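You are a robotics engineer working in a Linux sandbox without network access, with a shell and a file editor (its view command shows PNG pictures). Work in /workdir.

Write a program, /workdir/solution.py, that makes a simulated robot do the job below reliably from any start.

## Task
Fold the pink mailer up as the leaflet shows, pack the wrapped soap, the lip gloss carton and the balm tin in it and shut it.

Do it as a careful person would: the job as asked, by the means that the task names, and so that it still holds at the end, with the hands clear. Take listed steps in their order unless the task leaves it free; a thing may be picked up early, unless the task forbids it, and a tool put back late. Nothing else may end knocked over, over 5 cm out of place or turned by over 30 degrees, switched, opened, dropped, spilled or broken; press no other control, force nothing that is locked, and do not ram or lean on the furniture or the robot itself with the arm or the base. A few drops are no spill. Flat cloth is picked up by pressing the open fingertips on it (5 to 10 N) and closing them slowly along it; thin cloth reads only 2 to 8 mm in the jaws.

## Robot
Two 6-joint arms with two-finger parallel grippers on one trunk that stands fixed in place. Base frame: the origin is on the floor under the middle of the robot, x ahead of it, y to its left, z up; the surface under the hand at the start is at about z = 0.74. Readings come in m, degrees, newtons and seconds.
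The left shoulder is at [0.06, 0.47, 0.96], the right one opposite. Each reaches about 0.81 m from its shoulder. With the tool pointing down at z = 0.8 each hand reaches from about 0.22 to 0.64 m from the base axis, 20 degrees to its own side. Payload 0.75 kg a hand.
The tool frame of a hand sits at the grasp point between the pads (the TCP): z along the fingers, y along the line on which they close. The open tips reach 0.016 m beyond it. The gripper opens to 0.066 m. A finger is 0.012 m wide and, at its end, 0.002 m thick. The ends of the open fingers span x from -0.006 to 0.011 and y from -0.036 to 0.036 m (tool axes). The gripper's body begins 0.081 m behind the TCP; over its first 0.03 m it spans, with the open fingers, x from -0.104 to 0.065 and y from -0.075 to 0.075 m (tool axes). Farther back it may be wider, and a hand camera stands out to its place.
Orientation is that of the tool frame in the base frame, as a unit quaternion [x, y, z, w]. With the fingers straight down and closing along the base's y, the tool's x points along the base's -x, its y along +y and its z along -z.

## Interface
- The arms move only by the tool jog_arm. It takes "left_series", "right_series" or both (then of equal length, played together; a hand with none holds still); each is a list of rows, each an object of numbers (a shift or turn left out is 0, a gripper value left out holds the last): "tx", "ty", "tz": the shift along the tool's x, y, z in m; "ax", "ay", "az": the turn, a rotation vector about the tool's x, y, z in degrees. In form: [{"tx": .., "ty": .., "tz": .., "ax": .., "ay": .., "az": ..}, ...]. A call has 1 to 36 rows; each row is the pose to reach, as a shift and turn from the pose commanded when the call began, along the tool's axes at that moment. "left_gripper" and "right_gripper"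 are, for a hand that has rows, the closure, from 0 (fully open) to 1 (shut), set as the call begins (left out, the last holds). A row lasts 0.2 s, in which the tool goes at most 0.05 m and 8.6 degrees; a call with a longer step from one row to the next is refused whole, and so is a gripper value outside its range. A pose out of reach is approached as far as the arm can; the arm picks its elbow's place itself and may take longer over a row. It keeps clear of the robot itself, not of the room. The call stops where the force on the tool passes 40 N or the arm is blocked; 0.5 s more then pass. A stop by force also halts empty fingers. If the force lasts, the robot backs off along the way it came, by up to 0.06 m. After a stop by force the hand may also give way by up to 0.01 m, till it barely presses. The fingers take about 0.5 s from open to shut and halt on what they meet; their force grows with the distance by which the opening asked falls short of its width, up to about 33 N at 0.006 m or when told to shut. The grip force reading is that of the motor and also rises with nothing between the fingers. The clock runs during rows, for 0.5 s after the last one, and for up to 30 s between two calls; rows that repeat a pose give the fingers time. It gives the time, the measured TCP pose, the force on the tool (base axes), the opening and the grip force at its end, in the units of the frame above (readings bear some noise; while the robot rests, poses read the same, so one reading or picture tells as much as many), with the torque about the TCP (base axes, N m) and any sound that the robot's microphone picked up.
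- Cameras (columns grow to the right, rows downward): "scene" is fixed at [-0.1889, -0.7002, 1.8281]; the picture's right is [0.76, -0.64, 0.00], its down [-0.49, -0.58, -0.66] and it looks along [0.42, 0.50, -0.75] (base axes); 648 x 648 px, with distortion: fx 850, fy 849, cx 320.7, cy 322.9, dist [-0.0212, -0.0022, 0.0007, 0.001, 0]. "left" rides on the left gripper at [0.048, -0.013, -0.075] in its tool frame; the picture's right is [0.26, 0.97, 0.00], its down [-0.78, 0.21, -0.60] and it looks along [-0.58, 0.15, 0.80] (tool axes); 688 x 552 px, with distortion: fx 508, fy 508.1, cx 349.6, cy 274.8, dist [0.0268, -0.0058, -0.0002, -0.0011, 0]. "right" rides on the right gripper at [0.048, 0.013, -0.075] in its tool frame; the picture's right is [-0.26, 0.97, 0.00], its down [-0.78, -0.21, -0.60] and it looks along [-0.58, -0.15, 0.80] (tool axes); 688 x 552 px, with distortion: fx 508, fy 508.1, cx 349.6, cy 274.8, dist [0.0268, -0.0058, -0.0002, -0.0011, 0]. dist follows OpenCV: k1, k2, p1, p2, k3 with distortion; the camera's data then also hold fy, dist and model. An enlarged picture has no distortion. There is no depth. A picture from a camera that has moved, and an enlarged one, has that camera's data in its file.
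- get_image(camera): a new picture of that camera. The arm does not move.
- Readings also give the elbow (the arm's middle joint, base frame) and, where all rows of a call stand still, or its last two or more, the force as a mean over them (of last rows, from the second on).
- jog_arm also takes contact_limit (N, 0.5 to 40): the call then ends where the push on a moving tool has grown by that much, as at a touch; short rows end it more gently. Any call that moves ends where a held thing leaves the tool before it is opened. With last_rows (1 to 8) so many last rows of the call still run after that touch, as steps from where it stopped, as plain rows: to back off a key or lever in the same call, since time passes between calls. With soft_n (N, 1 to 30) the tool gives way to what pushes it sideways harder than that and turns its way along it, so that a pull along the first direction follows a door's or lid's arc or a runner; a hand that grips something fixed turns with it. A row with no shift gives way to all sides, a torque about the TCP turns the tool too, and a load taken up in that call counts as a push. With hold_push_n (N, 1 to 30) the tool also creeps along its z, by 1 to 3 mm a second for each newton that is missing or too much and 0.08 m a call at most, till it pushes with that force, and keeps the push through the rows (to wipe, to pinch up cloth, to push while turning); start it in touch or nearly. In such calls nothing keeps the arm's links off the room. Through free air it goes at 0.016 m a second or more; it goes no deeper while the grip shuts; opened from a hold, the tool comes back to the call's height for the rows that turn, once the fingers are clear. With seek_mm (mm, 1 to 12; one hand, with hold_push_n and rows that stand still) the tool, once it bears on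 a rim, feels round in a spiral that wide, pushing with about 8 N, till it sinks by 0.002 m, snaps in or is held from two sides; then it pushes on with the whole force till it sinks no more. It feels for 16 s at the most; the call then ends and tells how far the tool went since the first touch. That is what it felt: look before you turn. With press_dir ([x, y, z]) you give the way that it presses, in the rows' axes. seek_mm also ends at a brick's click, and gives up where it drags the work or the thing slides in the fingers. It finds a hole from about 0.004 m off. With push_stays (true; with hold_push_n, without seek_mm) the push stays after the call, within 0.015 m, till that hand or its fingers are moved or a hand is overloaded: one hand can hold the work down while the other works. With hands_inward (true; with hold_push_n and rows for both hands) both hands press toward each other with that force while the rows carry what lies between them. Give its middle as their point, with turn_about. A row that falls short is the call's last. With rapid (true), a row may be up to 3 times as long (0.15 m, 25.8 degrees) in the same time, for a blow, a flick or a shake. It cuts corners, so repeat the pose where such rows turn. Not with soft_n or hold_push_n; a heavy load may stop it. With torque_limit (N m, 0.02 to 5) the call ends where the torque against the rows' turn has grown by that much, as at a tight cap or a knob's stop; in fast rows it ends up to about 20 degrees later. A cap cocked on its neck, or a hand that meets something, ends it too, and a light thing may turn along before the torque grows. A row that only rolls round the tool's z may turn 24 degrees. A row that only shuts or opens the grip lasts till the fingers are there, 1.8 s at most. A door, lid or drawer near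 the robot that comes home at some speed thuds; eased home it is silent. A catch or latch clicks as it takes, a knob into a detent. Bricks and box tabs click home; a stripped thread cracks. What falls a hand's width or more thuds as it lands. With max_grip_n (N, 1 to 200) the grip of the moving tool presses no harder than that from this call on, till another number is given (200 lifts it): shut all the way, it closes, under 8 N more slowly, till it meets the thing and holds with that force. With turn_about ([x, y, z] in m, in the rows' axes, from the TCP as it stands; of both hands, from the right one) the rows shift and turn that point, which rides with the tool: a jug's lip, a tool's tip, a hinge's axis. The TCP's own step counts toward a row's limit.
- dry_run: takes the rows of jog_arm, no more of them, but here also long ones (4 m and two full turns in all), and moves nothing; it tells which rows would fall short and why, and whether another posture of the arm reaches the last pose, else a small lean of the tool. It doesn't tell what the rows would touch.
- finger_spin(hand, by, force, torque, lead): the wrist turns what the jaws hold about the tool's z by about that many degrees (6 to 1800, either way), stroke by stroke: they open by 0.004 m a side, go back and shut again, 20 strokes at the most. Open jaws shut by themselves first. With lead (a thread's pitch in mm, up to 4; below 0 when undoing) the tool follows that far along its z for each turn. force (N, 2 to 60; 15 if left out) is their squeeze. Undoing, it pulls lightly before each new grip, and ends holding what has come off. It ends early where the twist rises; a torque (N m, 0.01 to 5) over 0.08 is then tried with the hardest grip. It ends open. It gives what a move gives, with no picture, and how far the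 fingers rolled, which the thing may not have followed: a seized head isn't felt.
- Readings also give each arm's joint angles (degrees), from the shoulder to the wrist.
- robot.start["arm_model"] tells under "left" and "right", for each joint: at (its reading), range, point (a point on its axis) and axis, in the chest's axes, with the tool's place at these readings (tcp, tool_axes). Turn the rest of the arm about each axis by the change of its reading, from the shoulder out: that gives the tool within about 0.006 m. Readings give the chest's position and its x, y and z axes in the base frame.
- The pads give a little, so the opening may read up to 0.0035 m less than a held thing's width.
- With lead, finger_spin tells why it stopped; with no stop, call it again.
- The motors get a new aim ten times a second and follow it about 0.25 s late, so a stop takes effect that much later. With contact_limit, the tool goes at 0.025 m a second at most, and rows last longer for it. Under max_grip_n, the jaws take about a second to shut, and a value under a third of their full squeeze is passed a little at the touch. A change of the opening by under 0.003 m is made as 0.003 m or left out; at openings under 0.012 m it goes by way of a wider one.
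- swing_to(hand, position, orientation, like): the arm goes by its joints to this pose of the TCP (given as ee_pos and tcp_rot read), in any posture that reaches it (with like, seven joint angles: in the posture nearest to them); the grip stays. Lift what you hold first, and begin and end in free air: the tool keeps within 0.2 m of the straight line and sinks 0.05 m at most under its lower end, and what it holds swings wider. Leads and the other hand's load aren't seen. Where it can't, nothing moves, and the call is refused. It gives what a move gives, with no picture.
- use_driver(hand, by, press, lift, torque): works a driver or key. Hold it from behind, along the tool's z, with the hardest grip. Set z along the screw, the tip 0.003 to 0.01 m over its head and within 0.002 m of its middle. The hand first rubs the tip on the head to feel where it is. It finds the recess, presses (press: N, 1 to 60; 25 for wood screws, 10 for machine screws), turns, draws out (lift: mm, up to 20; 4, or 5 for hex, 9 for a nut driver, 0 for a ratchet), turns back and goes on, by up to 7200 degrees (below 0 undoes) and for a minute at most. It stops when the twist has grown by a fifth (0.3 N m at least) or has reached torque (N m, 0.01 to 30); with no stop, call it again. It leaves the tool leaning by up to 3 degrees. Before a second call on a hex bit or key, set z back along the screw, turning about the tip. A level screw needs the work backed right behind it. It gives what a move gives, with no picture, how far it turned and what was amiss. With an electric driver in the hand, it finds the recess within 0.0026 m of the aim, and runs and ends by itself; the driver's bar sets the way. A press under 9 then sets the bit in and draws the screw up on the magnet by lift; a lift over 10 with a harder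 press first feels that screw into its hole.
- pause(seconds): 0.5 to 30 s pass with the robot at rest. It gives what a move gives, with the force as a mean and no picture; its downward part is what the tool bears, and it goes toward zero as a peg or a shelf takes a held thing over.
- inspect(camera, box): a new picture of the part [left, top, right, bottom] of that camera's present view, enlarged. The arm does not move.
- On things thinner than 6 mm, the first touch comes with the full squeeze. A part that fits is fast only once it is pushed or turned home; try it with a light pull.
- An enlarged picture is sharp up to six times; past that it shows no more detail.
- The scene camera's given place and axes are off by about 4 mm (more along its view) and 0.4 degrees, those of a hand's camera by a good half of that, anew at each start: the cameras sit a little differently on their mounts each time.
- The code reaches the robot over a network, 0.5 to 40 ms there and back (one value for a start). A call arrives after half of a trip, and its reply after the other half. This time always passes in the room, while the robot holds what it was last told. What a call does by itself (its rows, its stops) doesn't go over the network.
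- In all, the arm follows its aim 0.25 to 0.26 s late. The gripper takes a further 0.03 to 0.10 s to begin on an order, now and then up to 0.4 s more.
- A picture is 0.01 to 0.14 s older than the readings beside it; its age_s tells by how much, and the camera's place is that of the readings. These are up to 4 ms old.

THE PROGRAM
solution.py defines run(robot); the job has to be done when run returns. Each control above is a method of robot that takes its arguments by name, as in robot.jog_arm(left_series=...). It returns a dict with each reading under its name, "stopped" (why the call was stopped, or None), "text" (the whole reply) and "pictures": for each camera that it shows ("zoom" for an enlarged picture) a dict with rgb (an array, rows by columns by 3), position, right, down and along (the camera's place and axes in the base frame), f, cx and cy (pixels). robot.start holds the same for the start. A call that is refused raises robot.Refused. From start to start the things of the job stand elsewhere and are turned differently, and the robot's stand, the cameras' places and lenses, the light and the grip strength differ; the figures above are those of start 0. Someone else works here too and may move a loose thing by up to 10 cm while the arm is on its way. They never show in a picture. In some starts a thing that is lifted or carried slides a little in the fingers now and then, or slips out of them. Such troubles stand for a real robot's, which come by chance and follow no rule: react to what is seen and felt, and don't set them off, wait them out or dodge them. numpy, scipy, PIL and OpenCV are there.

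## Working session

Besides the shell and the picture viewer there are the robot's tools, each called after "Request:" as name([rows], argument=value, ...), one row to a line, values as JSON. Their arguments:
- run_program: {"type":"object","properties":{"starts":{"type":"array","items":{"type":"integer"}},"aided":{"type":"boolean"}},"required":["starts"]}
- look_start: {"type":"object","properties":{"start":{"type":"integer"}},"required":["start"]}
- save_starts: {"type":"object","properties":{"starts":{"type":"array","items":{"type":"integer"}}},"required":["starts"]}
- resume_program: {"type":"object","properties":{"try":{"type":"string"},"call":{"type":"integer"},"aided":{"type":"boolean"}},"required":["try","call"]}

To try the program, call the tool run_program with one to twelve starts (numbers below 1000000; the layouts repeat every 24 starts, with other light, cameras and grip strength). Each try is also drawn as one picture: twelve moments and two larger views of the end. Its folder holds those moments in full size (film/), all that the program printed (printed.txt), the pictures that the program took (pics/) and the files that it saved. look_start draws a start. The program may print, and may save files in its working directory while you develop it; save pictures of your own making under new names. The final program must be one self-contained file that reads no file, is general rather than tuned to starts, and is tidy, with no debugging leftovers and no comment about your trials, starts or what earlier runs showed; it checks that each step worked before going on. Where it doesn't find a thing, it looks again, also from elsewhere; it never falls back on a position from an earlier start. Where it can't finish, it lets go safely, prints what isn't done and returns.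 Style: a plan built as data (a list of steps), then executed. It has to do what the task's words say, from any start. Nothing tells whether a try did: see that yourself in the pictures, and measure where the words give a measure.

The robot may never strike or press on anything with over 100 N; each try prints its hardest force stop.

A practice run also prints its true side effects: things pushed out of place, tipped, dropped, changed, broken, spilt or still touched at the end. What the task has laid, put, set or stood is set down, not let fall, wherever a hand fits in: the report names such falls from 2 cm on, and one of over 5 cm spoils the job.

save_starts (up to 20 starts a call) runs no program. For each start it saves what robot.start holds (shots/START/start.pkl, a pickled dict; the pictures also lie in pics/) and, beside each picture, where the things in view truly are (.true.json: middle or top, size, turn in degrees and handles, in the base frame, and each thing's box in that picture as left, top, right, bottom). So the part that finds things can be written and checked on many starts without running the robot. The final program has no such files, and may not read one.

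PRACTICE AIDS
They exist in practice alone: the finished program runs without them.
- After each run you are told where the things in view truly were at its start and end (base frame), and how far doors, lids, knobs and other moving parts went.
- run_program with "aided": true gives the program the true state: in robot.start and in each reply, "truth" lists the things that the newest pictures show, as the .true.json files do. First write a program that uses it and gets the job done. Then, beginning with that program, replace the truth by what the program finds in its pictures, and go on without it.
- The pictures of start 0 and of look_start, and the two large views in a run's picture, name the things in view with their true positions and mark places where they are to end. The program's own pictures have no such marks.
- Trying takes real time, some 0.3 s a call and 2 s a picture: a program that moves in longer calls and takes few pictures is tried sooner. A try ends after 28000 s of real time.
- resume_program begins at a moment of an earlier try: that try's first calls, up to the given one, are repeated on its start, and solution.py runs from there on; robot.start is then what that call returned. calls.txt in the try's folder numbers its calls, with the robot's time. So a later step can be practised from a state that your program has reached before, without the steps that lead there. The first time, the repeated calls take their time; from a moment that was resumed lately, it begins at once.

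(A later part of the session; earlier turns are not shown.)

```bash
cd /workdir; cat src/10_geometry.py src/20_arm.py
```

```text
import re
from collections import namedtuple
from contextlib import suppress

import cv2
import numpy as np
from scipy import ndimage
from scipy.optimize import least_squares
from scipy.sparse.csgraph import dijkstra
from scipy.spatial import ConvexHull
from scipy.spatial.transform import Rotation

# Lengths are in metres and angles in degrees unless a name says otherwise.
MM = 0.001
TABLE = 0.74
STAND_X, STAND_Z = 0.18, 0.83              # the front edge of the slab that the arms stand on
HANDS = ("left", "right")
SENSE = {"left": -1, "right": 1}
OTHER = {"left": "right", "right": "left"}
EX, EY, EZ = np.eye(3)


class Trouble(Exception):
    """A step that could not be done."""


# ---------------------------------------------------------------- geometry

def unit(v):
    v = np.asarray(v, float)
    return v / np.linalg.norm(v)


def turn(axis, degrees):
    return cv2.Rodrigues(np.asarray(axis, float) * np.radians(degrees))[0]


def pose(R, p=(0, 0, 0)):
    T = np.eye(4)
    T[:3, :3], T[:3, 3] = R, p
    return T


def shift(x=0.0, y=0.0, z=0.0):
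    return pose(np.eye(3), (x, y, z))


def flat(x, y, yaw, z=0.0):
    return pose(turn(EZ, yaw), (x, y, z))


def yaw_of(T):
    return np.degrees(np.arctan2(T[1, 0], T[0, 0]))


def inv(T):
    return pose(T[:3, :3].T, -T[:3, :3].T @ T[:3, 3])


def apply(T, points):
    return np.asarray(points, float) @ T[:3, :3].T + T[:3, 3]


def twist(x):
    """The pose of a shift (m) and a rotation vector (radians)."""
    return pose(cv2.Rodrigues(np.array(x[3:6], float))[0], x[:3])


def rotvec(R):
    return Rotation.from_matrix(R[:3, :3]).as_rotvec()


def apart(A, B):
    """Distance and angle between two poses."""
    cosine = (np.trace(A[:3, :3].T @ B[:3, :3]) - 1) / 2
    return np.linalg.norm(A[:3, 3] - B[:3, 3]), np.degrees(np.arccos(np.clip(cosine, -1, 1)))


def blend(A, B, s):
    R = A[:3, :3] @ cv2.Rodrigues(rotvec(A[:3, :3].T @ B[:3, :3]) * s)[0]
    return pose(R, A[:3, 3] * (1 - s) + B[:3, 3] * s)


def wrap(degrees, period=360):
    return (degrees + period / 2) % period - period / 2


def soften(r):
    """Residuals under a Cauchy loss."""
    return np.sign(r) * np.sqrt(np.log1p(r * r))


def facing(heading, tilt, roll=0.0):
    """Tool axes: fingers tilted from straight down toward a heading, then rolled.

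    With no roll the jaws close along a level line and the camera is underneath."""
    return turn(EZ, heading) @ turn(EY, 180 - tilt) @ turn(EZ, roll)


# ---------------------------------------------------------------- one arm

UPPER_ARM, FOREARM, WRIST_TO_TCP, ELBOW_BEND = 0.3059, 0.3, 0.1997, 11.23
JOINT_LOW = np.array([-172, -100, 16, -165, -100, -162.0])
JOINT_HIGH = np.array([172, 67.5, 172, 165, 122, 162.0])
JOINT_FRICTION = np.array([0.15, 0.57, 0.4, 0.13, 0.25, 0.1])    # degrees of lag
JOINT_DRAG = np.array([0.0, 0.09, 0.0, 0.0, 0.0, 0.0])           # more lag, per N m of weight
JOINT_SAG = np.array([0.0, 0.215, 0.12, 0.4, 0.4, 0.0])          # degrees per N m of weight
JOINT_GIVE = np.array([0.4, 0.19, 0.15, 0.6, 0.6, 2.0])          # degrees per N m of push
FULL_OPENING = 0.066
TIP_X, TIP_Z = 0.0032, 0.0159
FINGER_BALLS = np.array([(3, 1.5, 11, 5), (2, 5, -2, 9), (1, 9, -18, 14), (0, 15, -38, 21), (0, 15, -60, 25)]) * MM
HAND_BALLS = np.array([*[(0, y, -81, 23) for y in (-58, -29, 0, 29, 58)], (43, 10, -86, 29), (43, -10, -86, 29),
                       (0, 0, -120, 41), (0, 0, -160, 41), (-48, 0, -122, 24), (-84, 0, -108, 30)]) * MM
FOREARM_BALLS = 7


def tip(finger=0, opening=FULL_OPENING):
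    """The end of a finger (-1 or 1 along the tool's y; 0 is between them), in tool axes."""
    return np.array([TIP_X, finger * opening / 2, TIP_Z])


def parked(name):
    return pose(facing(0, 0), (0.32, 0.47 if name == "left" else -0.42, 1.0))


class Arm:
    """Kinematics of an arm, with what has been learnt of its offsets and friction."""

    push = np.zeros(3)                     # the force that the fingertips are to press with

    def __init__(self, name):
        self.name = name
        self.sense = -1 if name == "left" else 1
        self.shoulder = np.array([0.06, -0.47 * self.sense, 0.96])
        self.offset = np.zeros(6)          # true joint angles less their readings
        self.camera = np.eye(4)            # the camera's true pose in the tool frame
        self.bias = np.zeros((2, 6))       # lag that the model misses, going down and up
        self.lead = np.zeros(6)            # the way that each joint was last driven
        self.joints = self.aim = self.command = None
        self.home = parked(name)           # where the hand waits
        self.opening, self.shut = FULL_OPENING, False

    def chain(self, q):
        """The joints' axes, points on them and the tool's pose."""
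        R1 = turn(EZ, self.sense * q[0])
        elbow = self.shoulder + R1 @ turn(EY, q[1] + ELBOW_BEND)[:, 2] * UPPER_ARM
        R2 = R1 @ turn(EY, q[1] + q[2])
        wrist = elbow + R2[:, 2] * FOREARM
        R3 = R2 @ turn(EZ, self.sense * q[3])
        R = R3 @ turn(EY, q[4]) @ turn(EZ, self.sense * q[5])
        axes = np.array([self.sense * EZ, R1[:, 1], R1[:, 1],
                         self.sense * R2[:, 2], R3[:, 1], self.sense * R[:, 2]])
        points = np.array([self.shoulder, self.shoulder, elbow, wrist, wrist, wrist])
        return axes, points, pose(R, wrist + R[:, 2] * WRIST_TO_TCP)

    def tool(self, q=None):
        return self.chain(self.joints if q is None else q)[2]

    def jacobian(self, q):
        """Shift of the TCP for a degree of each joint."""
        axes, points, T = self.chain(q)
        return np.cross(axes, T[:3, 3] - points).T * np.radians(1)

    def solve(self, T):
        """Joint angles for a tool pose, or None where it is out of reach."""
        w = T[:3, 3] - WRIST_TO_TCP * T[:3, 2] - self.shoulder
        d = np.linalg.norm(w)
        if not 0.05 < d < UPPER_ARM + FOREARM:
            return None
        heading = np.degrees(np.arctan2(w[1], w[0]))
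        bend = np.degrees(np.arccos((d * d - UPPER_ARM ** 2 - FOREARM ** 2) / (2 * UPPER_ARM * FOREARM)))
        lean = np.degrees(np.arctan2(np.hypot(w[0], w[1]), w[2])
                          - np.arccos((d * d + UPPER_ARM ** 2 - FOREARM ** 2) / (2 * UPPER_ARM * d)))
        R = (turn(EZ, heading) @ turn(EY, lean + bend)).T @ T[:3, :3]
        roll, pitch, spin = np.degrees([np.arctan2(R[1, 2], R[0, 2]), np.arccos(np.clip(R[2, 2], -1, 1)),
                                        np.arctan2(R[2, 1], -R[2, 0])])
        return np.array([self.sense * heading, lean - ELBOW_BEND, bend + ELBOW_BEND,
                         self.sense * roll, pitch, self.sense * spin])

    def margin(self, T):
        """Degrees that a pose leaves to the joints' limits and to a straight wrist."""
        q = self.solve(T)
        if q is None:
            return -90.0
        q = q - self.offset
        return min((q - JOINT_LOW).min(), (JOINT_HIGH - q).min(), q[4] - 8)

    def body(self, q, opening=FULL_OPENING):
        """Balls that stand for the hand and the forearm: rows of a centre and a radius."""
        _, points, T = self.chain(q)
        balls = np.vstack([FINGER_BALLS + (0, opening / 2, 0, 0), FINGER_BALLS * (1, -1, 1, 1) - (0, opening / 2, 0, 0), HAND_BALLS])
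        balls[:, :3] = apply(T, balls[:, :3])
        return np.vstack([balls, np.linspace([*points[3], 0.036], [*points[2], 0.05], FOREARM_BALLS)])

    def whole_body(self, q, opening=FULL_OPENING):
        return np.vstack([self.body(q, opening), np.linspace([*self.chain(q)[1][2], 0.05], [*self.shoulder, 0.07], 6)])

    def weight_torque(self, q):
        axes, points, T = self.chain(q)
        masses = ((0.79, 0.3 * points[1] + 0.7 * points[2], 1), (0.73, (points[2] + points[3]) / 2, 2),
                  (0.115, points[3] + 0.04 * T[:3, 2], 4), (0.6, apply(T, (-0.015, 0, -0.1)), 5))
        torque = np.zeros(6)
        for mass, centre, last in masses:
            lever = centre - points[:last + 1]
            torque[:last + 1] += 9.81 * mass * (lever[:, 0] * axes[:last + 1, 1] - lever[:, 1] * axes[:last + 1, 0])
        return torque

    def order(self, q, lead):
        """The pose to command for the joints to come to rest at q when driven the ways of lead."""
        up = (lead + 1) / 2
        weight = self.weight_torque(q)
        lag = JOINT_SAG * weight - (JOINT_FRICTION + JOINT_DRAG * abs(weight)) * lead
        lag += self.bias[0] * (1 - up) + self.bias[1] * up - JOINT_GIVE * np.degrees(self.jacobian(q).T @ self.push)
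        return self.tool(q - self.offset - lag)

    def read(self, reply):
        """Take the joints from a reply, refined by the finer reading of the TCP."""
        q = np.array(reply[self.name + "_joint angles"], float)[[0, 1, 3, 4, 5, 6]]
        J = self.jacobian(q)
        miss = np.array(reply[self.name + "_ee_pos"]) - self.tool(q)[:3, 3]
        q += J.T @ np.linalg.solve(J @ J.T + np.eye(3) * (0.12 * MM / 0.05) ** 2, miss)
        self.joints = q + self.offset
        self.opening = reply[self.name + "_opening"]

    def rest(self):
        """The robot holds the arm where it is read."""
        self.command = self.tool(self.joints - self.offset)
        self.aim, self.lead, self.push = self.joints.copy(), np.zeros(6), np.zeros(3)

    def learn(self, moved):
        """Take up the lag seen after a move through free air."""
        for j in np.flatnonzero((abs(self.lead) > 0.99) & moved):
            self.bias[int(self.lead[j] > 0), j] += np.clip(0.85 * (self.joints[j] - self.aim[j]), -0.5, 0.5)
        self.bias = np.clip(self.bias, -0.8, 0.8)


def out_of_sight(arm, eye):
    """A pose beside the work in which an arm hides as little of it as it can from a camera."""
    spaces = (((0.27, 0, TABLE), (0.47, 0.32, 0.95), 300), ((0.22, -0.05, TABLE), (0.62, 0.48, TABLE), 150),
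              ((0.25, -0.4, TABLE), (0.6, -0.1, TABLE), 60))
    rays = np.vstack([np.random.default_rng(0).uniform(low, high, (count, 3)) for low, high, count in spaces]) - eye
    rays /= np.linalg.norm(rays, axis=1, keepdims=True)

    def cost(T):
        balls = arm.whole_body(arm.solve(T))
        hidden = np.linalg.norm(np.cross(balls[:, :3] - eye, rays[:, None]), axis=2) < balls[:, 3] + 0.012
        return hidden.any(1).mean() + 0.1 * apart(T, parked(arm.name))[0]
    poses = [pose(facing(heading, 0), arm.shoulder + turn(EZ, heading) @ (radius, 0, rise))
             for heading in arm.sense * np.arange(-30, 76, 15) for radius, rise in ((0.2, 0), (0.2, 0.07), (0.26, 0.04))]
    poses = [T for T in poses if abs(T[1, 3]) > max(0.22, 1.3 * T[0, 3] - 0.015)
             and room_gap(arm, arm.body(arm.solve(T)), LEAST_ROOM) > 0.02]
    return min([parked(arm.name), *poses], key=cost)


# ---------------------------------------------------------------- both arms

class Rig:
    """Moves both arms along paths of true tool poses."""

    def __init__(self, robot):
        self.robot, self.clicks = robot, 0
        self.adrift = set(HANDS)           # hands whose commanded pose is not known exactly
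        self.arms = {name: Arm(name) for name in HANDS}
        self.note(robot.start)
        for arm in self.arms.values():
            arm.rest()
            arm.camera = inv(arm.command) @ camera_pose(robot.start["pictures"][arm.name])
            arm.home = out_of_sight(arm, np.array(robot.start["pictures"]["scene"]["position"]))

    def note(self, reply):
        self.reply = reply
        self.clicks += sum(line.count("click") for line in reply.get("text", "").splitlines() if line.startswith("heard"))
        for arm in self.arms.values():
            arm.read(reply)

    def anchor(self, name, command=None):
        """Make a hand's commanded pose known; where that is refused, it is left for later."""
        command = self.arms[name].command if command is None else command
        try:
            self.note(self.robot.swing_to(hand=name, position=command[:3, 3].tolist(),
                                          orientation=Rotation.from_matrix(command[:3, :3]).as_quat().tolist()))
        except self.robot.Refused:
            self.adrift.add(name)
        else:
            self.arms[name].command = command
            self.adrift.discard(name)

    def picture(self, camera):
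        return self.robot.get_image(camera=camera)["pictures"][camera]

    def send(self, orders, jaws, **options):
        """Play commanded poses; tell whether they ran to their end."""
        while any(orders.values()):
            call, played = dict(options), 36
            for name, poses in orders.items():
                steps = [inv(self.arms[name].command) @ T for T in poses[:played]]
                call[name + "_series"] = [
                    dict(zip(("tx", "ty", "tz", "ax", "ay", "az"), [*S[:3, 3].tolist(), *np.degrees(rotvec(S)).tolist()]))
                    for S in steps]
                if name in jaws:
                    self.arms[name].shut = jaws[name] < MM
                    call[name + "_gripper"] = float(np.clip(1 - jaws[name] / FULL_OPENING, 0, 1))
            self.note(self.robot.jog_arm(**call))
            stop = self.reply["stopped"] or ""
            if "held thing left" in stop:
                row = re.search(r"row (\d+)", stop)
                played = min(int(row.group(1)) if row else 1, len(steps))
                orders = self.rejoin({name: poses[played - 1:] for name, poses in orders.items()})
            elif "commanded pose is now the measured" in stop:
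                idle = {name: [arm.command] for name, arm in self.arms.items() if name not in orders and arm.push.any()}
                rows = self.rejoin(idle, moved=[name for name in HANDS if name not in idle])
                if idle:
                    self.send({name: rows[name] for name in idle}, {})
                return False
            elif "out of reach" in self.reply["text"]:
                self.recover(orders)
                return max(map(float, re.findall(r"short by ([\d.]+) m", self.reply["text"])), default=1) < 0.007
            else:
                for name, poses in orders.items():
                    self.arms[name].command = poses[:played][-1]
                orders = {name: poses[played:] for name, poses in orders.items()}
        return True

    def rejoin(self, rest, moved=()):
        """After a stop, the orders that lead both hands back to the rest of their way."""
        kept = {arm: (arm.aim, arm.lead, arm.push) for name, arm in self.arms.items() if name not in moved}
        count = max([1, *map(len, rest.values())])
        rest = {name: rest.get(name, [arm.command] * count) for name, arm in self.arms.items()}
        self.recover(HANDS)
        for arm, state in kept.items():
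            arm.aim, arm.lead, arm.push = state
        orders = {name: [arm.command] for name, arm in self.arms.items()}
        self.extend(orders, {name: poses[0] for name, poses in rest.items()})
        return {name: orders[name][1:] + rest[name][1:] for name in HANDS}

    def recover(self, names):
        """After a stop, take up from where the hands are."""
        for arm in (self.arms[name] for name in names):
            arm.rest()
        for arm in (self.arms[name] for name in names):
            self.anchor(arm.name, arm.order(arm.aim, arm.lead))

    def play(self, tracks, jaws=None, pushes=None, wait=0, free=False, **options):
        """Follow rows of true joint angles, leading each joint by its friction."""
        jaws, pushes = jaws or {}, pushes or {}
        arms = [self.arms[name] for name in set(tracks) | set(jaws)]
        count = max([len(rows) for rows in tracks.values()] + [1])
        before = {arm.name: arm.joints.copy() for arm in arms}
        orders = {arm.name: [arm.command] for arm in arms}
        for k in range(count):
            goals, leads = {}, {}
            for arm in arms:
                rows = tracks.get(arm.name, [arm.aim])
                goals[arm] = rows[min(k, len(rows) - 1)]
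                leads[arm] = np.clip(arm.lead + (goals[arm] - arm.aim) / 0.04, -1, 1)
            if any(abs(leads[arm] - arm.lead)[1:3].max() > 1 for arm in arms):
                self.extend(orders, {arm.name: arm.order(arm.aim, leads[arm]) for arm in arms})
            for arm in arms:
                arm.bias *= np.exp(-abs(goals[arm] - arm.aim) / 25)
                arm.aim, arm.lead = goals[arm], leads[arm]
                arm.push = pushes[arm.name][k] if arm.name in pushes else arm.push
            self.extend(orders, {arm.name: arm.order(arm.aim, arm.lead) for arm in arms})
        done = self.send({name: poses[1:] + poses[-1:] * wait for name, poses in orders.items()}, jaws, **options)
        if done and free:
            for arm in arms:
                arm.learn(abs(arm.joints - before[arm.name]) > 0.15)
        return done

    @staticmethod
    def extend(orders, poses):
        """Add one pose for each hand, in as many rows as the longest step needs."""
        gaps = [apart(orders[name][-1], T) for name, T in poses.items()]
        count = int(max(max(d / 0.047, a / 8.0) for d, a in gaps)) + 1
        for name, T in poses.items():
            last = orders[name][-1]
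            orders[name] += [blend(last, T, (k + 1) / count) for k in range(count)]

    def reach(self, name, T):
        q = self.arms[name].solve(T)
        if q is None:
            raise Trouble(f"a pose is out of the {name} hand's reach")
        return q

    def line(self, ways, speed=0.05, forces=None, **options):
        """Go straight through the poses given for each hand, pushing with the forces given for them."""
        ways = {name: [way] if isinstance(way, np.ndarray) else list(way) for name, way in ways.items()}
        at = {name: self.arms[name].tool(self.arms[name].aim) for name in ways}
        tracks, pushes = {name: [] for name in ways}, {name: [self.arms[name].push] for name in forces or {}}
        for k in range(max(map(len, ways.values()))):
            to = {name: way[min(k, len(way) - 1)] for name, way in ways.items()}
            longest = max(max(d, a * 0.0015) for d, a in (apart(at[name], to[name]) for name in ways))
            count = int(longest / (0.2 * speed) + 0.8) or 1
            for name in ways:
                tracks[name] += [self.reach(name, blend(at[name], to[name], (i + 1) / count)) for i in range(count)]
            for name, rows in pushes.items():
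                rows += list(np.linspace(rows[-1], forces[name][k], count + 1)[1:])
            at = to
        return self.play(tracks, pushes={name: rows[1:] for name, rows in pushes.items()}, **options)

    def glide(self, ways, **options):
        """Go through the poses given for each hand by turning the joints evenly."""
        ways = {name: [way] if isinstance(way, np.ndarray) else list(way) for name, way in ways.items()}
        for name in sorted(self.adrift & set(ways)):
            self.anchor(name)
        at = {name: self.arms[name].aim for name in ways}
        tracks = {name: [] for name in ways}
        legs = max(map(len, ways.values()))
        for k in range(legs):
            to = {name: self.reach(name, way[min(k, len(way) - 1)]) for name, way in ways.items()}
            count = int(max((abs(to[name] - at[name]) / (3.5, 3.5, 4.5, 6, 6, 7)).max() for name in ways)) + 1
            shares = list((np.arange(count) + 1) / count)
            if k == legs - 1:
                shares[-1:] = [1 - 0.4 / count, 1 - 0.1 / count, 1]
            for name in ways:
                tracks[name] += [at[name] + (to[name] - at[name]) * s for s in shares]
            at = to
        return self.play(tracks, **{"free": True, **options})

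    def settle(self, *names, within=0.6 * MM):
        """Correct hands that stand in free air until they are where they were sent."""
        for _ in range(4):
            orders = {}
            for arm in (self.arms[name] for name in names):
                miss, J = arm.aim - arm.joints, arm.jacobian(arm.aim)
                if np.linalg.norm(J @ miss) > within:
                    wrong = np.linalg.norm(J, axis=0) * abs(miss) > within / 3
                    arm.lead[wrong] = np.sign(miss[wrong])
                    orders[arm.name] = wrong
            if not orders:
                return
            self.play({name: [self.arms[name].aim] for name in orders})
            for name, wrong in orders.items():
                self.arms[name].learn(wrong)

    def press(self, forces):
        """Have hands that touch something press down on it from where they are."""
        orders = {}
        for name, force in forces.items():
            arm = self.arms[name]
            first, start = arm.push, arm.tool(arm.aim)
            start[2, 3] = arm.tool()[2, 3]
            arm.aim, orders[name] = self.reach(name, start), []
            for share in (0.25, 0.5, 0.75, 1, 1):
                arm.push = first * (1 - share) - EZ * force * share
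                orders[name].append(arm.order(arm.aim, arm.lead))
        return self.send(orders, {})

    def jaws(self, openings, wait=3, **options):
        return self.play({}, jaws=openings, wait=wait, **options)
```

```bash
cd /workdir; cat src/30_camera.py src/40_blank.py src/45_mailer.py src/46_sight.py
```

```text
# ---------------------------------------------------------------- cameras

def camera_pose(picture):
    R = np.column_stack([picture["right"], picture["down"], picture["along"]])
    return pose(Rotation.from_matrix(R).as_matrix(), picture["position"])


def pixels(picture, points):
    """Where points, given in the camera's axes, lie in the picture."""
    depth = np.maximum(points[..., 2], 1e-3)
    x, y = points[..., 0] / depth, points[..., 1] / depth
    if picture.get("dist") is not None:
        k1, k2, p1, p2, _ = picture["dist"]
        r2 = np.minimum(x * x + y * y, 2)
        gain = 1 + k1 * r2 + k2 * r2 * r2
        x, y = (x * gain + 2 * p1 * x * y + p2 * (r2 + 2 * x * x),
                y * gain + p1 * (r2 + 2 * y * y) + 2 * p2 * x * y)
    return np.stack([picture["cx"] + picture["f"] * x, picture["cy"] + picture.get("fy", picture["f"]) * y], -1)


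def sample(image, at):
    at = np.clip(at, -1e4, 1e4).astype(np.float32)
    return cv2.remap(image, at[..., 0], at[..., 1], cv2.INTER_LINEAR, borderMode=cv2.BORDER_REPLICATE)


def in_view(picture, at, border=3):
    height, width = picture["rgb"].shape[:2]
    return (at[..., 0] > border) & (at[..., 0] < width - 1 - border) & \
        (at[..., 1] > border) & (at[..., 1] < height - 1 - border)


def edge_normals(picture, T, points, along, inside):
    """Picture places of edge points and the normals there that lead away from the inside points."""
    at = pixels(picture, apply(T, points))
    tangent = pixels(picture, apply(T, points + 1e-4 * along)) - at
    normal = tangent[:, ::-1] * (1, -1) / (np.linalg.norm(tangent, axis=1, keepdims=True) + 1e-12)
    return at, normal * np.sign(((at - pixels(picture, apply(T, inside))) * normal).sum(1, keepdims=True))


def finger_outline():
    """Points, directions and inner points of the open fingers' ends as the hand's camera sees them."""
    points, along = [], []
    for side in (-1, 1):
        for share, back in zip(np.linspace(0.15, 0.85, 8), np.linspace(2, 16, 8)):
            points += [(8.05 - 9.67 * share, side * 33, 15.9),
                       (-1.62 - 0.352 * back, side * (33 + 0.095 * back), 15.9 - back),
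                       (8.05 + 0.209 * back, side * (35.9 + 0.408 * back), 15.9 - back)]
            along += [(1, 0, 0), (-0.352, side * 0.095, -1), (0.209, side * 0.408, -1)]
    points = np.array(points) * MM
    return points, np.array(along, float), np.sign(points) * (0, 0.034, 0) + (0.002, 0, 0.006)


def fit_mount(pictures, camera):
    """The camera's pose in the tool frame, from where the open fingers show in its pictures."""
    points, along, inside = finger_outline()
    greys = [cv2.GaussianBlur(p["rgb"].astype(np.float32).mean(2), (0, 0), 0.8) for p in pictures]
    x = np.zeros(6)
    for span in (40, 25, 12, 6, 3):
        at, normal = edge_normals(pictures[0], inv(camera @ twist(x)), points, along, inside)
        steps = np.arange(-span, span + 0.01, 0.25)
        rise = 0
        for grey in greys:
            profile = sample(grey, at[:, None] + steps[:, None] * normal[:, None])
            rise += ndimage.gaussian_filter1d(profile, 3, order=1) / (ndimage.minimum_filter1d(profile, 25) + 40)
        seen = at + steps[rise.argmax(1), None] * normal

        def misses(x):
            across = ((pixels(pictures[0], apply(inv(camera @ twist(x)), points)) - seen) * normal).sum(1)
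            return np.r_[soften(across / max(span / 6, 0.5)), x[:3] / 0.0025, x[3:] / 0.004]
        x = least_squares(misses, x, x_scale=0.003).x
    return camera @ twist(x)


def pink_map(picture):
    """A picture that is positive on the pink card, and the brightness as a share of the card's."""
    if "pink" not in picture:
        smooth = cv2.GaussianBlur(picture["rgb"].astype(np.float32), (0, 0), 0.8) + 8
        red, green, blue = np.moveaxis(smooth, 2, 0)
        hue, light = np.log(blue / green) + 0.9 * np.log(red / green), smooth.max(2)
        lit = light > 0.35 * np.percentile(light, 80)
        wood = min(np.percentile(hue[lit], 15), -0.12)
        rosy = lit & (hue > max(wood + 0.3, 0.05))
        card = np.median(hue[rosy]) if rosy.sum() > 500 else 0.27
        light /= np.median(light[rosy]) if rosy.sum() > 500 else 200
        picture["hue"] = ((hue - wood) / (card - wood)).astype(np.float32)
        picture["light"] = light
        picture["pink"] = np.minimum(picture["hue"] - 0.6, light - 0.55).astype(np.float32)
    return picture["pink"], picture["light"]


# ---------------------------------------------------------------- the flat blank
# The mailer's frame lies on the table under the middle of its floor: x (u) runs to the
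# right along the front wall, y (v) toward the lid.

CARD = 3 * MM
HALF_OUTLINE = np.array([
    (0, -111), (6, -113), (9.5, -117), (11, -122), (90.6, -122), (90.6, -120.4), (120, -118.4), (145, -104.8),
    (145, -66.4), (141.4, -62.4), (141.4, -60.5), (156.4, -60.5), (156.4, -56.4), (224.4, -53.2), (224.4, -42),
    (227.5, -40), (227.5, -22), (224.4, -20), (224.4, 20), (227.5, 22), (227.5, 40), (224.4, 42), (224.4, 53.2),
    (156.4, 56.4), (156.4, 60.5), (141.4, 60.5), (141.4, 62.4), (145, 66.4), (145, 104.4), (120, 118.2),
    (90.6, 120.2), (90.6, 122.6), (82, 122.6), (82, 125), (91, 126.6), (100, 131), (108.4, 137), (116.4, 144.6),
    (124.4, 154.4), (130.4, 162.6), (136, 173), (136, 211.6), (82, 230), (82, 237.2), (77.4, 237.2), (77.4, 273),
    (75.4, 281.6), (70.4, 288.8), (63.6, 293), (57, 294), (0, 294)]) * MM
OUTLINE = np.vstack([HALF_OUTLINE[:-1], (HALF_OUTLINE * (-1, 1))[:0:-1]])
SLOTS = [(np.array([(-2.3, -12.3), (-2.3, 12.3), (2.3, 12.3), (2.3, -12.3)]) + (u, v)) * MM
         for u in (-86.9, 86.9) for v in (-31, 31)]


def along_polygon(polygon, step, shortest=4 * MM):
    """Points spread over a polygon's sides, and the sides' directions."""
    points, along = [], []
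    for a, b in zip(polygon, np.roll(polygon, -1, 0)):
        length = np.linalg.norm(b - a)
        if length >= shortest:
            count = max(1, int(length / step))
            points += [a + (b - a) * (k + 0.5) / count for k in range(count)]
            along += [(b - a) / length] * count
    return np.array(points), np.array(along)


def blank_edges():
    parts = [along_polygon(OUTLINE, 4 * MM)] + [along_polygon(slot, 8 * MM) for slot in SLOTS]
    points, along = (np.vstack(rows) for rows in zip(*parts))
    points, along = np.insert(points, 2, CARD, 1), np.insert(along, 2, 0, 1)
    return points, along, points + np.cross(EZ, along) * MM


def match_blank(picture, T, span):
    """Find the blank's edges near where they would be with the blank at T in the camera's axes."""
    pink, light = pink_map(picture)
    points, along, inside = blank_edges()
    at, normal = edge_normals(picture, T, points, along, inside)
    steps = np.arange(-span, span + 0.01, 0.5 if span < 12 else 1)
    profile = sample(pink, at[:, None] + steps[:, None] * normal[:, None])
    leaves = (profile[:, :-1] > 0) & (profile[:, 1:] <= 0)
    where = steps[:-1] + (steps[1] - steps[0]) * profile[:, :-1] / np.where(leaves, -np.diff(profile), 1)
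    if span > 8:
        leaves &= sample(light, at[:, None] + (where + 14)[..., None] * normal[:, None]) > 0.3
    nearest = np.arange(len(at)), np.where(leaves, abs(where), 1e9).argmin(1)
    found = leaves[nearest] & in_view(picture, at) & (apply(T, points)[:, 2] > 0.03)
    return points[found], (at + where[nearest][:, None] * normal)[found], normal[found]


def blank_misses(picture, T, match):
    points, seen, normal = match
    return ((pixels(picture, apply(T, points)) - seen) * normal).sum(1)


def fit_blank(picture, guess, slack=(0.02, 0.1), spans=(70, 50, 35, 20, 10, 5, 3)):
    """The blank's pose in the camera's axes, and the edges that agree with it."""
    x = np.zeros(6)
    for span in spans:
        match = match_blank(picture, twist(x) @ guess, span)
        x = least_squares(lambda x: np.r_[soften(blank_misses(picture, twist(x) @ guess, match) / max(span / 6, 0.6)),
                                          x[:3] / slack[0], x[3:] / slack[1]],
                          x, max_nfev=15, x_scale=[0.01] * 3 + [0.05] * 3).x
    T = twist(x) @ guess
    good = abs(blank_misses(picture, T, match)) < 1.2
    return T, tuple(part[good] for part in match)


def table_view(picture, image, step=0.004, z=TABLE):
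    """An image of a fixed camera, seen from straight above: rows along x, columns along y."""
    x, y = np.meshgrid(np.arange(0, 0.9, step), np.arange(-0.65, 0.7, step), indexing="ij")
    at = pixels(picture, apply(inv(camera_pose(picture)), np.stack([x, y, np.full_like(x, z)], -1)))
    return sample(image, at), in_view(picture, at, 0), (0, -0.65)


def find_blank(picture):
    """The flat blank's pose on the table in the scene picture, and the share of it that shows."""
    step = 0.004
    pink, light = pink_map(picture)
    score = np.where(pink > 0, 1.0, np.where((picture["hue"] < 0.35) & (light > 0.4), -1.0, 0)).astype(np.float32)
    view, shown, corner = table_view(picture, score, step)
    view = cv2.copyMakeBorder(view * shown, 85, 85, 85, 85, cv2.BORDER_CONSTANT)
    best = (-1e9,)
    for yaw in range(-180, 180, 3):
        shape = np.zeros((171, 171), np.float32)
        corners = (OUTLINE @ turn(EZ, yaw)[:2, :2].T / step + 85)[:, ::-1]
        cv2.fillPoly(shape, [np.round(corners * 16).astype(np.int32)], 1, shift=4)
        fit = cv2.matchTemplate(view, 2 * shape - cv2.dilate(shape, np.ones((9, 9))), cv2.TM_CCORR) / shape.sum()
        row, column = np.unravel_index(fit.argmax(), fit.shape)
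        best = max(best, (fit.max(), corner[0] + row * step, corner[1] + column * step, yaw))
    x, seeing = np.array(best[1:]), inv(camera_pose(picture))
    for span in (10, 6, 4, 3):
        match = match_blank(picture, seeing @ flat(*x, TABLE), span)
        if len(match[0]) < 30:
            return flat(*x, TABLE), 0.0
        x = least_squares(lambda x: soften(blank_misses(picture, seeing @ flat(*x, TABLE), match)),
                          x, x_scale=(0.01, 0.01, 3)).x
    return flat(*x, TABLE), (abs(blank_misses(picture, seeing @ flat(*x, TABLE), match)) < 1.5).sum() / len(blank_edges()[0])


def calibrate(arms, views, guess):
    """Joint offsets of both arms and the blank's pose, from hand pictures of the flat blank.

    A view is an arm, its joint readings, and the blank's pose in that camera with its edges."""
    start = np.r_[guess[:2, 3], yaw_of(guess), TABLE]

    def misses(x, floor):
        out = [(x[:4] - start) / (0.012, 0.012, 1.5, 0.002), (x[4:].reshape(2, 6) / (2, 1.5, 1.5, 4, 4, 4)).ravel()]
        for arm, readings, seen, match in views:
            offset = x[4:10] if arm.name == "left" else x[10:]
            error = inv(seen) @ inv(arm.tool(readings + offset) @ arm.camera) @ flat(*x[:4])
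            points = match[0]
            middle = points.mean(0)
            out.append(soften(np.r_[(apply(error, middle) - middle) / 0.0012, rotvec(error) / 0.004] / floor) * floor)
        return np.concatenate(out)
    x = np.r_[start, arms["left"].offset, arms["right"].offset]
    for floor in (20, 4, 2):
        x = least_squares(misses, x, args=(floor,), x_scale=np.r_[0.01, 0.01, 1, 0.01, np.ones(12)]).x
    spread = np.sqrt(np.mean(misses(x, 2)[16:] ** 2))
    return flat(*x[:4]), {"left": x[4:10], "right": x[10:]}, spread


# ---------------------------------------------------------------- the mailer's panels

def both_halves(half):
    return half + [(-u, v) for u, v in half[::-1] if u]


def panel_table():
    """For each panel: its parent, a point of its crease, the way out from it, and its outline (mm, laid flat)."""
    table = {
        "floor": (None, (0, 0), (0, 0), both_halves([(94, -59.5), (94, 59.5)])),
        "front wall": ("floor", (0, -59.5), (0, -1),
                       both_halves([(0, -111), (6, -113), (9.5, -117), (11, -122), (90.6, -122), (90.6, -59.5)])),
        "back wall": ("floor", (0, 59.5), (0, 1), both_halves([(90.6, 59.5), (90.6, 122.5), (82, 122.5)])),
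        "lid": ("back wall", (0, 122.5), (0, 1), both_halves([(82, 122.5), (82, 230), (82, 237), (77.4, 237)])),
        "tuck flap": ("lid", (0, 237), (0, 1), both_halves(
            [(77.4, 237), (77.4, 273), (75.4, 281.6), (70.4, 288.8), (63.6, 293), (57, 294)]))}
    ear = [(90.6, 62.4), (141.4, 62.4), (145, 66.4), (145, 104.6), (120, 118.3), (90.6, 120.3)]
    for side, sense in (("left", -1), ("right", 1)):
        for name, parent, crease, outline in (
                ("front ear", "front wall", 90.6, [(u, -v) for u, v in ear[::-1]]),
                ("back ear", "back wall", 90.6, ear),
                ("outer wall", "floor", 94, [(94, -60.5), (157, -60.5), (157, -56.4), (157, 56.4), (157, 60.5), (94, 60.5)]),
                ("wall top", side + " outer wall", 157, [(157, -56.4), (164, -56.1), (164, 56.1), (157, 56.4)]),
                ("inner wall", side + " wall top", 164, [
                    (164, -56.1), (224.4, -53.2), (224.4, -42), (227.5, -40), (227.5, -22), (224.4, -20), (224.4, 20),
                    (227.5, 22), (227.5, 40), (224.4, 42), (224.4, 53.2), (164, 56.1)]),
                ("lid wing", "lid", 82, [(82, 125), (91, 126.6), (100, 131), (108.4, 137), (116.4, 144.6), (124.4, 154.4),
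                                         (130.4, 162.6), (136, 173), (136, 211.6), (82, 230)])):
            table[f"{side} {name}"] = (parent, (sense * crease, 0), (sense, 0), [(sense * u, v) for u, v in outline[::sense]])
    return {name: (parent, np.array([*point, 1.5]) * MM, np.array([*out, 0.0]), np.array(outline) * MM)
            for name, (parent, point, out, outline) in table.items()}


PANELS = panel_table()


def panel_poses(angles):
    """For each panel, the pose that takes it from the flat blank to its folded place."""
    poses = {}
    for name, (parent, point, out, _) in PANELS.items():
        if parent is None:
            poses[name] = np.eye(4)
        else:
            R = turn(np.cross(out, EZ), angles.get(name, 0.0))
            poses[name] = poses[parent] @ pose(R, point - R @ point)
    return poses
# ---------------------------------------------------------------- seeing the folded mailer

POSE_SLACK = {"x": 0.03, "y": 0.03, "yaw": 10}
PANEL_SIDES = {name: ConvexHull(panel[3]).equations for name, panel in PANELS.items()}


def rocked(degrees):
    """The mailer's pose when it is tipped back about the crease of its back wall."""
    R, point = turn(EX, -degrees), np.array([0, 0.0595, 0])
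    return pose(R, point - R @ point)


def placed_panels(state):
    """The panels' poses in the base frame. A state holds x, y, yaw, rock and each crease's angle."""
    floor = flat(state["x"], state["y"], state["yaw"], TABLE) @ rocked(state["rock"])
    return np.array([floor @ T for T in panel_poses(state).values()])


def panel_edges():
    """Points on the panels' outlines: their panels, places and directions."""
    parts = [along_polygon(panel[3], 5 * MM, 3 * MM) for panel in PANELS.values()]
    owner = np.concatenate([np.full(len(points), k) for k, (points, _) in enumerate(parts)])
    return owner, *(np.insert(np.vstack(rows), 2, 0, 1) for rows in zip(*parts))


EDGE_OWNER, EDGE_POINTS, EDGE_ALONG = panel_edges()


def carry(poses, points):
    """Points, each taken along by its own pose."""
    return np.einsum("nij,nj->ni", poses[:, :3, :3], points) + poses[:, :3, 3]


def first_hit(poses, rays):
    """For rays from the origin: the first panel that they meet (-1 if none), and at what multiple of their length."""
    nearest, which = np.full(len(rays), np.inf), np.full(len(rays), -1)
    for k, (T, sides) in enumerate(zip(poses, PANEL_SIDES.values())):
        eye, ways = inv(T)[:3, 3], rays @ T[:3, :3]
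        far = (CARD * (eye[2] > 0) - eye[2]) / (ways[:, 2] + 1e-12)
        hit = (((eye + far[:, None] * ways)[:, :2] @ sides[:, :2].T + sides[:, 2]).max(1) < 0) & (far < nearest) & (far > 0)
        nearest[hit], which[hit] = far[hit], k
    return which, nearest


class Sight:
    """A picture, with its camera's true pose, to which the mailer's model is fitted."""

    def __init__(self, picture, camera, balls=()):
        self.picture, self.seeing = picture, inv(camera)
        pink_map(picture)
        self.logs = np.log(cv2.GaussianBlur(picture["rgb"].astype(np.float32), (0, 0), 1.1) + 20)
        rows, columns = np.indices(picture["light"].shape)
        rays = np.dstack([columns - picture["cx"], rows - picture["cy"], np.full(rows.shape, picture["f"])]) @ camera[:3, :3].T
        over_stand = camera[0, 3] + rays[..., 0] * (STAND_Z - camera[2, 3]) / np.minimum(rays[..., 2], -1)
        self.free = (over_stand > STAND_X + 0.008).astype(np.float32)
        for *centre, radius in balls:
            point = apply(self.seeing, centre)
            size = int((radius + 0.012) * picture["f"] / point[2])
            cv2.circle(self.free, np.clip(pixels(picture, point), -5000, 5000).astype(int).tolist(), size, 0, -1)
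        self.trust = self.free * np.clip((picture["light"] - 0.13) / 0.12, 0, 1)
        self.card = (np.clip((picture["hue"] - 0.6) / 0.25, -1, 1) * self.trust).astype(np.float32)

    def ignore_fingers(self, mount):
        """Leave out the open fingers before a hand's camera."""
        for side in (-1, 1):
            corners = np.array([(x, side * y, z) for z, xs, ys in ((18, (-4, 10), (31, 38)), (-35, (-24, 22), (35, 60))) for x in xs for y in ys])
            outline = np.clip(pixels(self.picture, apply(inv(mount), corners * MM)), -3000, 3000).astype(np.int32)
            cv2.fillConvexPoly(self.free, cv2.convexHull(outline), 0)

    def shape(self, poses):
        """The part of the picture that the panels cover."""
        mask = np.zeros(self.card.shape, np.uint8)
        for T, (*_, outline) in zip(poses, PANELS.values()):
            corners = pixels(self.picture, apply(T, np.insert(outline, 2, CARD * (T[:3, 2] @ T[:3, 3] < 0), 1)))
            cv2.fillPoly(mask, [np.round(np.clip(corners, -3000, 3000) * 8).astype(np.int32)], 1, shift=3)
        return mask

    def edges(self, poses):
        """The edges that show: panels, points on them, picture places, outward normals, and which are the rim."""
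        toward = np.einsum("ki,ki->k", poses[:, :3, 2], poses[:, :3, 3]) / np.linalg.norm(poses[:, :3, 3], axis=1)
        own = poses[EDGE_OWNER]
        local = EDGE_POINTS + np.outer(toward[EDGE_OWNER] < 0, CARD * EZ)
        points = carry(own, local)
        at = pixels(self.picture, points)
        normal = (pixels(self.picture, carry(own, local + 1e-4 * EDGE_ALONG)) - at)[:, ::-1] * (1, -1)
        normal *= np.sign(toward[EDGE_OWNER, None]) / (np.linalg.norm(normal, axis=1, keepdims=True) + 1e-12)
        beside = points + np.insert(normal, 2, 0, 1) * 3 * MM
        which, far = first_hit(poses, np.vstack([points, beside]))
        behind, beyond = which[len(at):], far[len(at):]
        step = np.einsum("ni,ni->n", own[:, :3, 2], beside * np.minimum(beyond, 9)[:, None] - points)
        same = (abs(np.einsum("ni,ni->n", own[:, :3, 2], poses[behind, :3, 2])) > 0.93) & (abs(step) < 2.5 * MM)
        shown = (far[:len(at)] > 0.9975) & (beyond > 0.99) & ~same & (abs(toward[EDGE_OWNER]) > 0.06)
        shown &= in_view(self.picture, at, 8) & (sample(self.free, at[None])[0] > 0.9)
        return EDGE_OWNER[shown], local[shown], at[shown], normal[shown], behind[shown] < 0

    def contrast(self, at, normal, steps):
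        """How fast the colour changes across edges, at steps along their normals."""
        places, along = at[:, None] + steps[:, None] * normal[:, None], normal[:, None, ::-1] * (1, -1)
        change = sum(sample(self.logs, places + k * along + normal[:, None]) - sample(self.logs, places + k * along - normal[:, None])
                     for k in (-3, 0, 3))
        return np.linalg.norm(change, axis=2) / 3

    def merit(self, state):
        """How well a state explains the card's area and its inner edges, in square pixels."""
        poses = self.seeing @ placed_panels(state)
        _, _, at, normal, rim = self.edges(poses)
        merit = float((self.card * self.shape(poses)).sum())
        if (~rim).any():
            strength = self.contrast(at[~rim], normal[~rim], np.array([-2.0, 0, 2])).max(1)
            merit += 30 * (np.minimum(strength / 0.14, 1) - 0.45).sum()
        return merit

    def match(self, state, span):
        """Where the model's edges are seen, within a span of pixels."""
        owner, local, at, normal, rim = self.edges(self.seeing @ placed_panels(state))
        if not len(at):
            return owner, local, at, normal, rim
        steps = np.arange(-span, span + 0.01, 0.5)
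        places = at[:, None] + steps[:, None] * normal[:, None]
        pink = sample(self.picture["hue"], places) - 0.6
        leaves = (pink > 0) & (np.roll(pink, -1, 1) <= 0) & (steps < span) & (sample(self.trust, places) > 0.5)
        strength = self.contrast(at, normal, steps)
        peaks = (strength == ndimage.maximum_filter1d(strength, 5)) & (strength > 0.07) & (abs(steps) < span)
        worth = np.where(rim[:, None], leaves, peaks * np.minimum(strength, 0.3)) * np.exp(-(steps / span) ** 2)
        found = worth.max(1) > 0
        seen = at + (steps[worth.argmax(1)] + 0.25 * rim)[:, None] * normal
        return owner[found], local[found], seen[found], normal[found], rim[found]

    def refine(self, state, slack, spans):
        """Fit the quantities named in slack, each held to its present value as loosely as given."""
        names, scale = list(slack), np.array(list(slack.values()), float)
        start, x = np.array([state[name] for name in names]), np.zeros(len(slack))

        def moved(x):
            return {**state, **dict(zip(names, start + x * scale))}

        def misses(x):
            points = carry((self.seeing @ placed_panels(moved(x)))[owner], local)
            return ((pixels(self.picture, points) - seen) * normal).sum(1) / max(span / 4, 1)
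        for span in spans:
            owner, local, seen, normal, rim = self.match(moved(x), span)
            for _ in range(2):
                miss = misses(x)
                J = np.array([misses(x + 0.01 * step) - miss for step in np.eye(len(x))]) / 0.01
                weight = np.where(rim, 0.3, 0.12) / (1 + miss ** 2)
                x = x - np.linalg.solve(J * weight @ J.T + np.eye(len(x)), J * weight @ miss + x)
        return moved(x)

    def locate(self, state, reach, turns):
        """The place and yaw, near those of a state, at which the model covers the card best."""
        step, best = 4, (-np.inf, state)
        middle = np.array([state["x"], state["y"], TABLE + 0.03])
        J = (pixels(self.picture, apply(self.seeing, middle + np.eye(3)[:2] * MM)) - pixels(self.picture, apply(self.seeing, middle))) / MM
        pad = int(reach * abs(J).max() / step) + 1
        card = cv2.copyMakeBorder(cv2.resize(self.card, None, fx=1 / step, fy=1 / step, interpolation=cv2.INTER_AREA),
                                  pad, pad, pad, pad, cv2.BORDER_CONSTANT)
        for yaw in state["yaw"] + np.array(turns):
            mask = self.shape(self.seeing @ placed_panels({**state, "yaw": yaw})).astype(np.float32)
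            fit = cv2.matchTemplate(card, cv2.resize(mask, None, fx=1 / step, fy=1 / step, interpolation=cv2.INTER_AREA), cv2.TM_CCORR)
            x, y = middle[:2] + (np.array(cv2.minMaxLoc(fit)[3]) - pad) * step @ np.linalg.inv(J)
            best = max(best, (fit.max(), {**state, "x": x, "y": y, "yaw": yaw}), key=lambda option: option[0])
        return best[1]

    def fit(self, state, loose, doubtful):
        """The best state near a given one. Loose angles are refined, doubtful ones searched over their whole range."""
        slack = {**POSE_SLACK, **dict.fromkeys(loose, 3), **dict.fromkeys(doubtful, 12)}

        def polished(state):
            for name in doubtful:
                other = max(({**state, name: angle} for angle in range(-20, 125, 5)), key=self.merit)
                state = other if self.merit(other) > self.merit(state) + 12 * abs(other[name] - state[name]) ** 0.8 else state
            return self.refine(state, slack, (12, 8, 5, 3, 3))
        options = [state, self.locate(state, 0.13, range(-32, 33, 4))]
        return polished(max((polished(self.refine(option, slack, (16, 10))) for option in options), key=self.merit))

    def agreement(self, state):
        """The share of the model's rim that is seen where the model has it; less if much of it is hidden."""
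        poses = self.seeing @ placed_panels(state)
        shape, rim = self.shape(poses), self.edges(poses)[4].sum()
        shown = (shape * self.free).sum() / (shape.sum() + 1)
        return self.match(state, 3)[4].sum() / max(rim, 80) * min(1, shown / 0.6)

    def interpret(self, expected, earlier, loose, doubtful):
        """The state that the picture shows: near the expected one, unless another is clearly better."""
        def worth(state):
            return self.merit(state) * (1 + 0.3 * self.agreement(state))
        state = self.fit(expected, loose, doubtful)
        for start in (state, earlier):
            if self.agreement(state) < 0.85:
                other = self.fit(start, loose, sorted({"rock", *doubtful, *loose}))
                state = other if worth(other) - worth(state) > 0.04 * abs(worth(state)) else state
        return state
```

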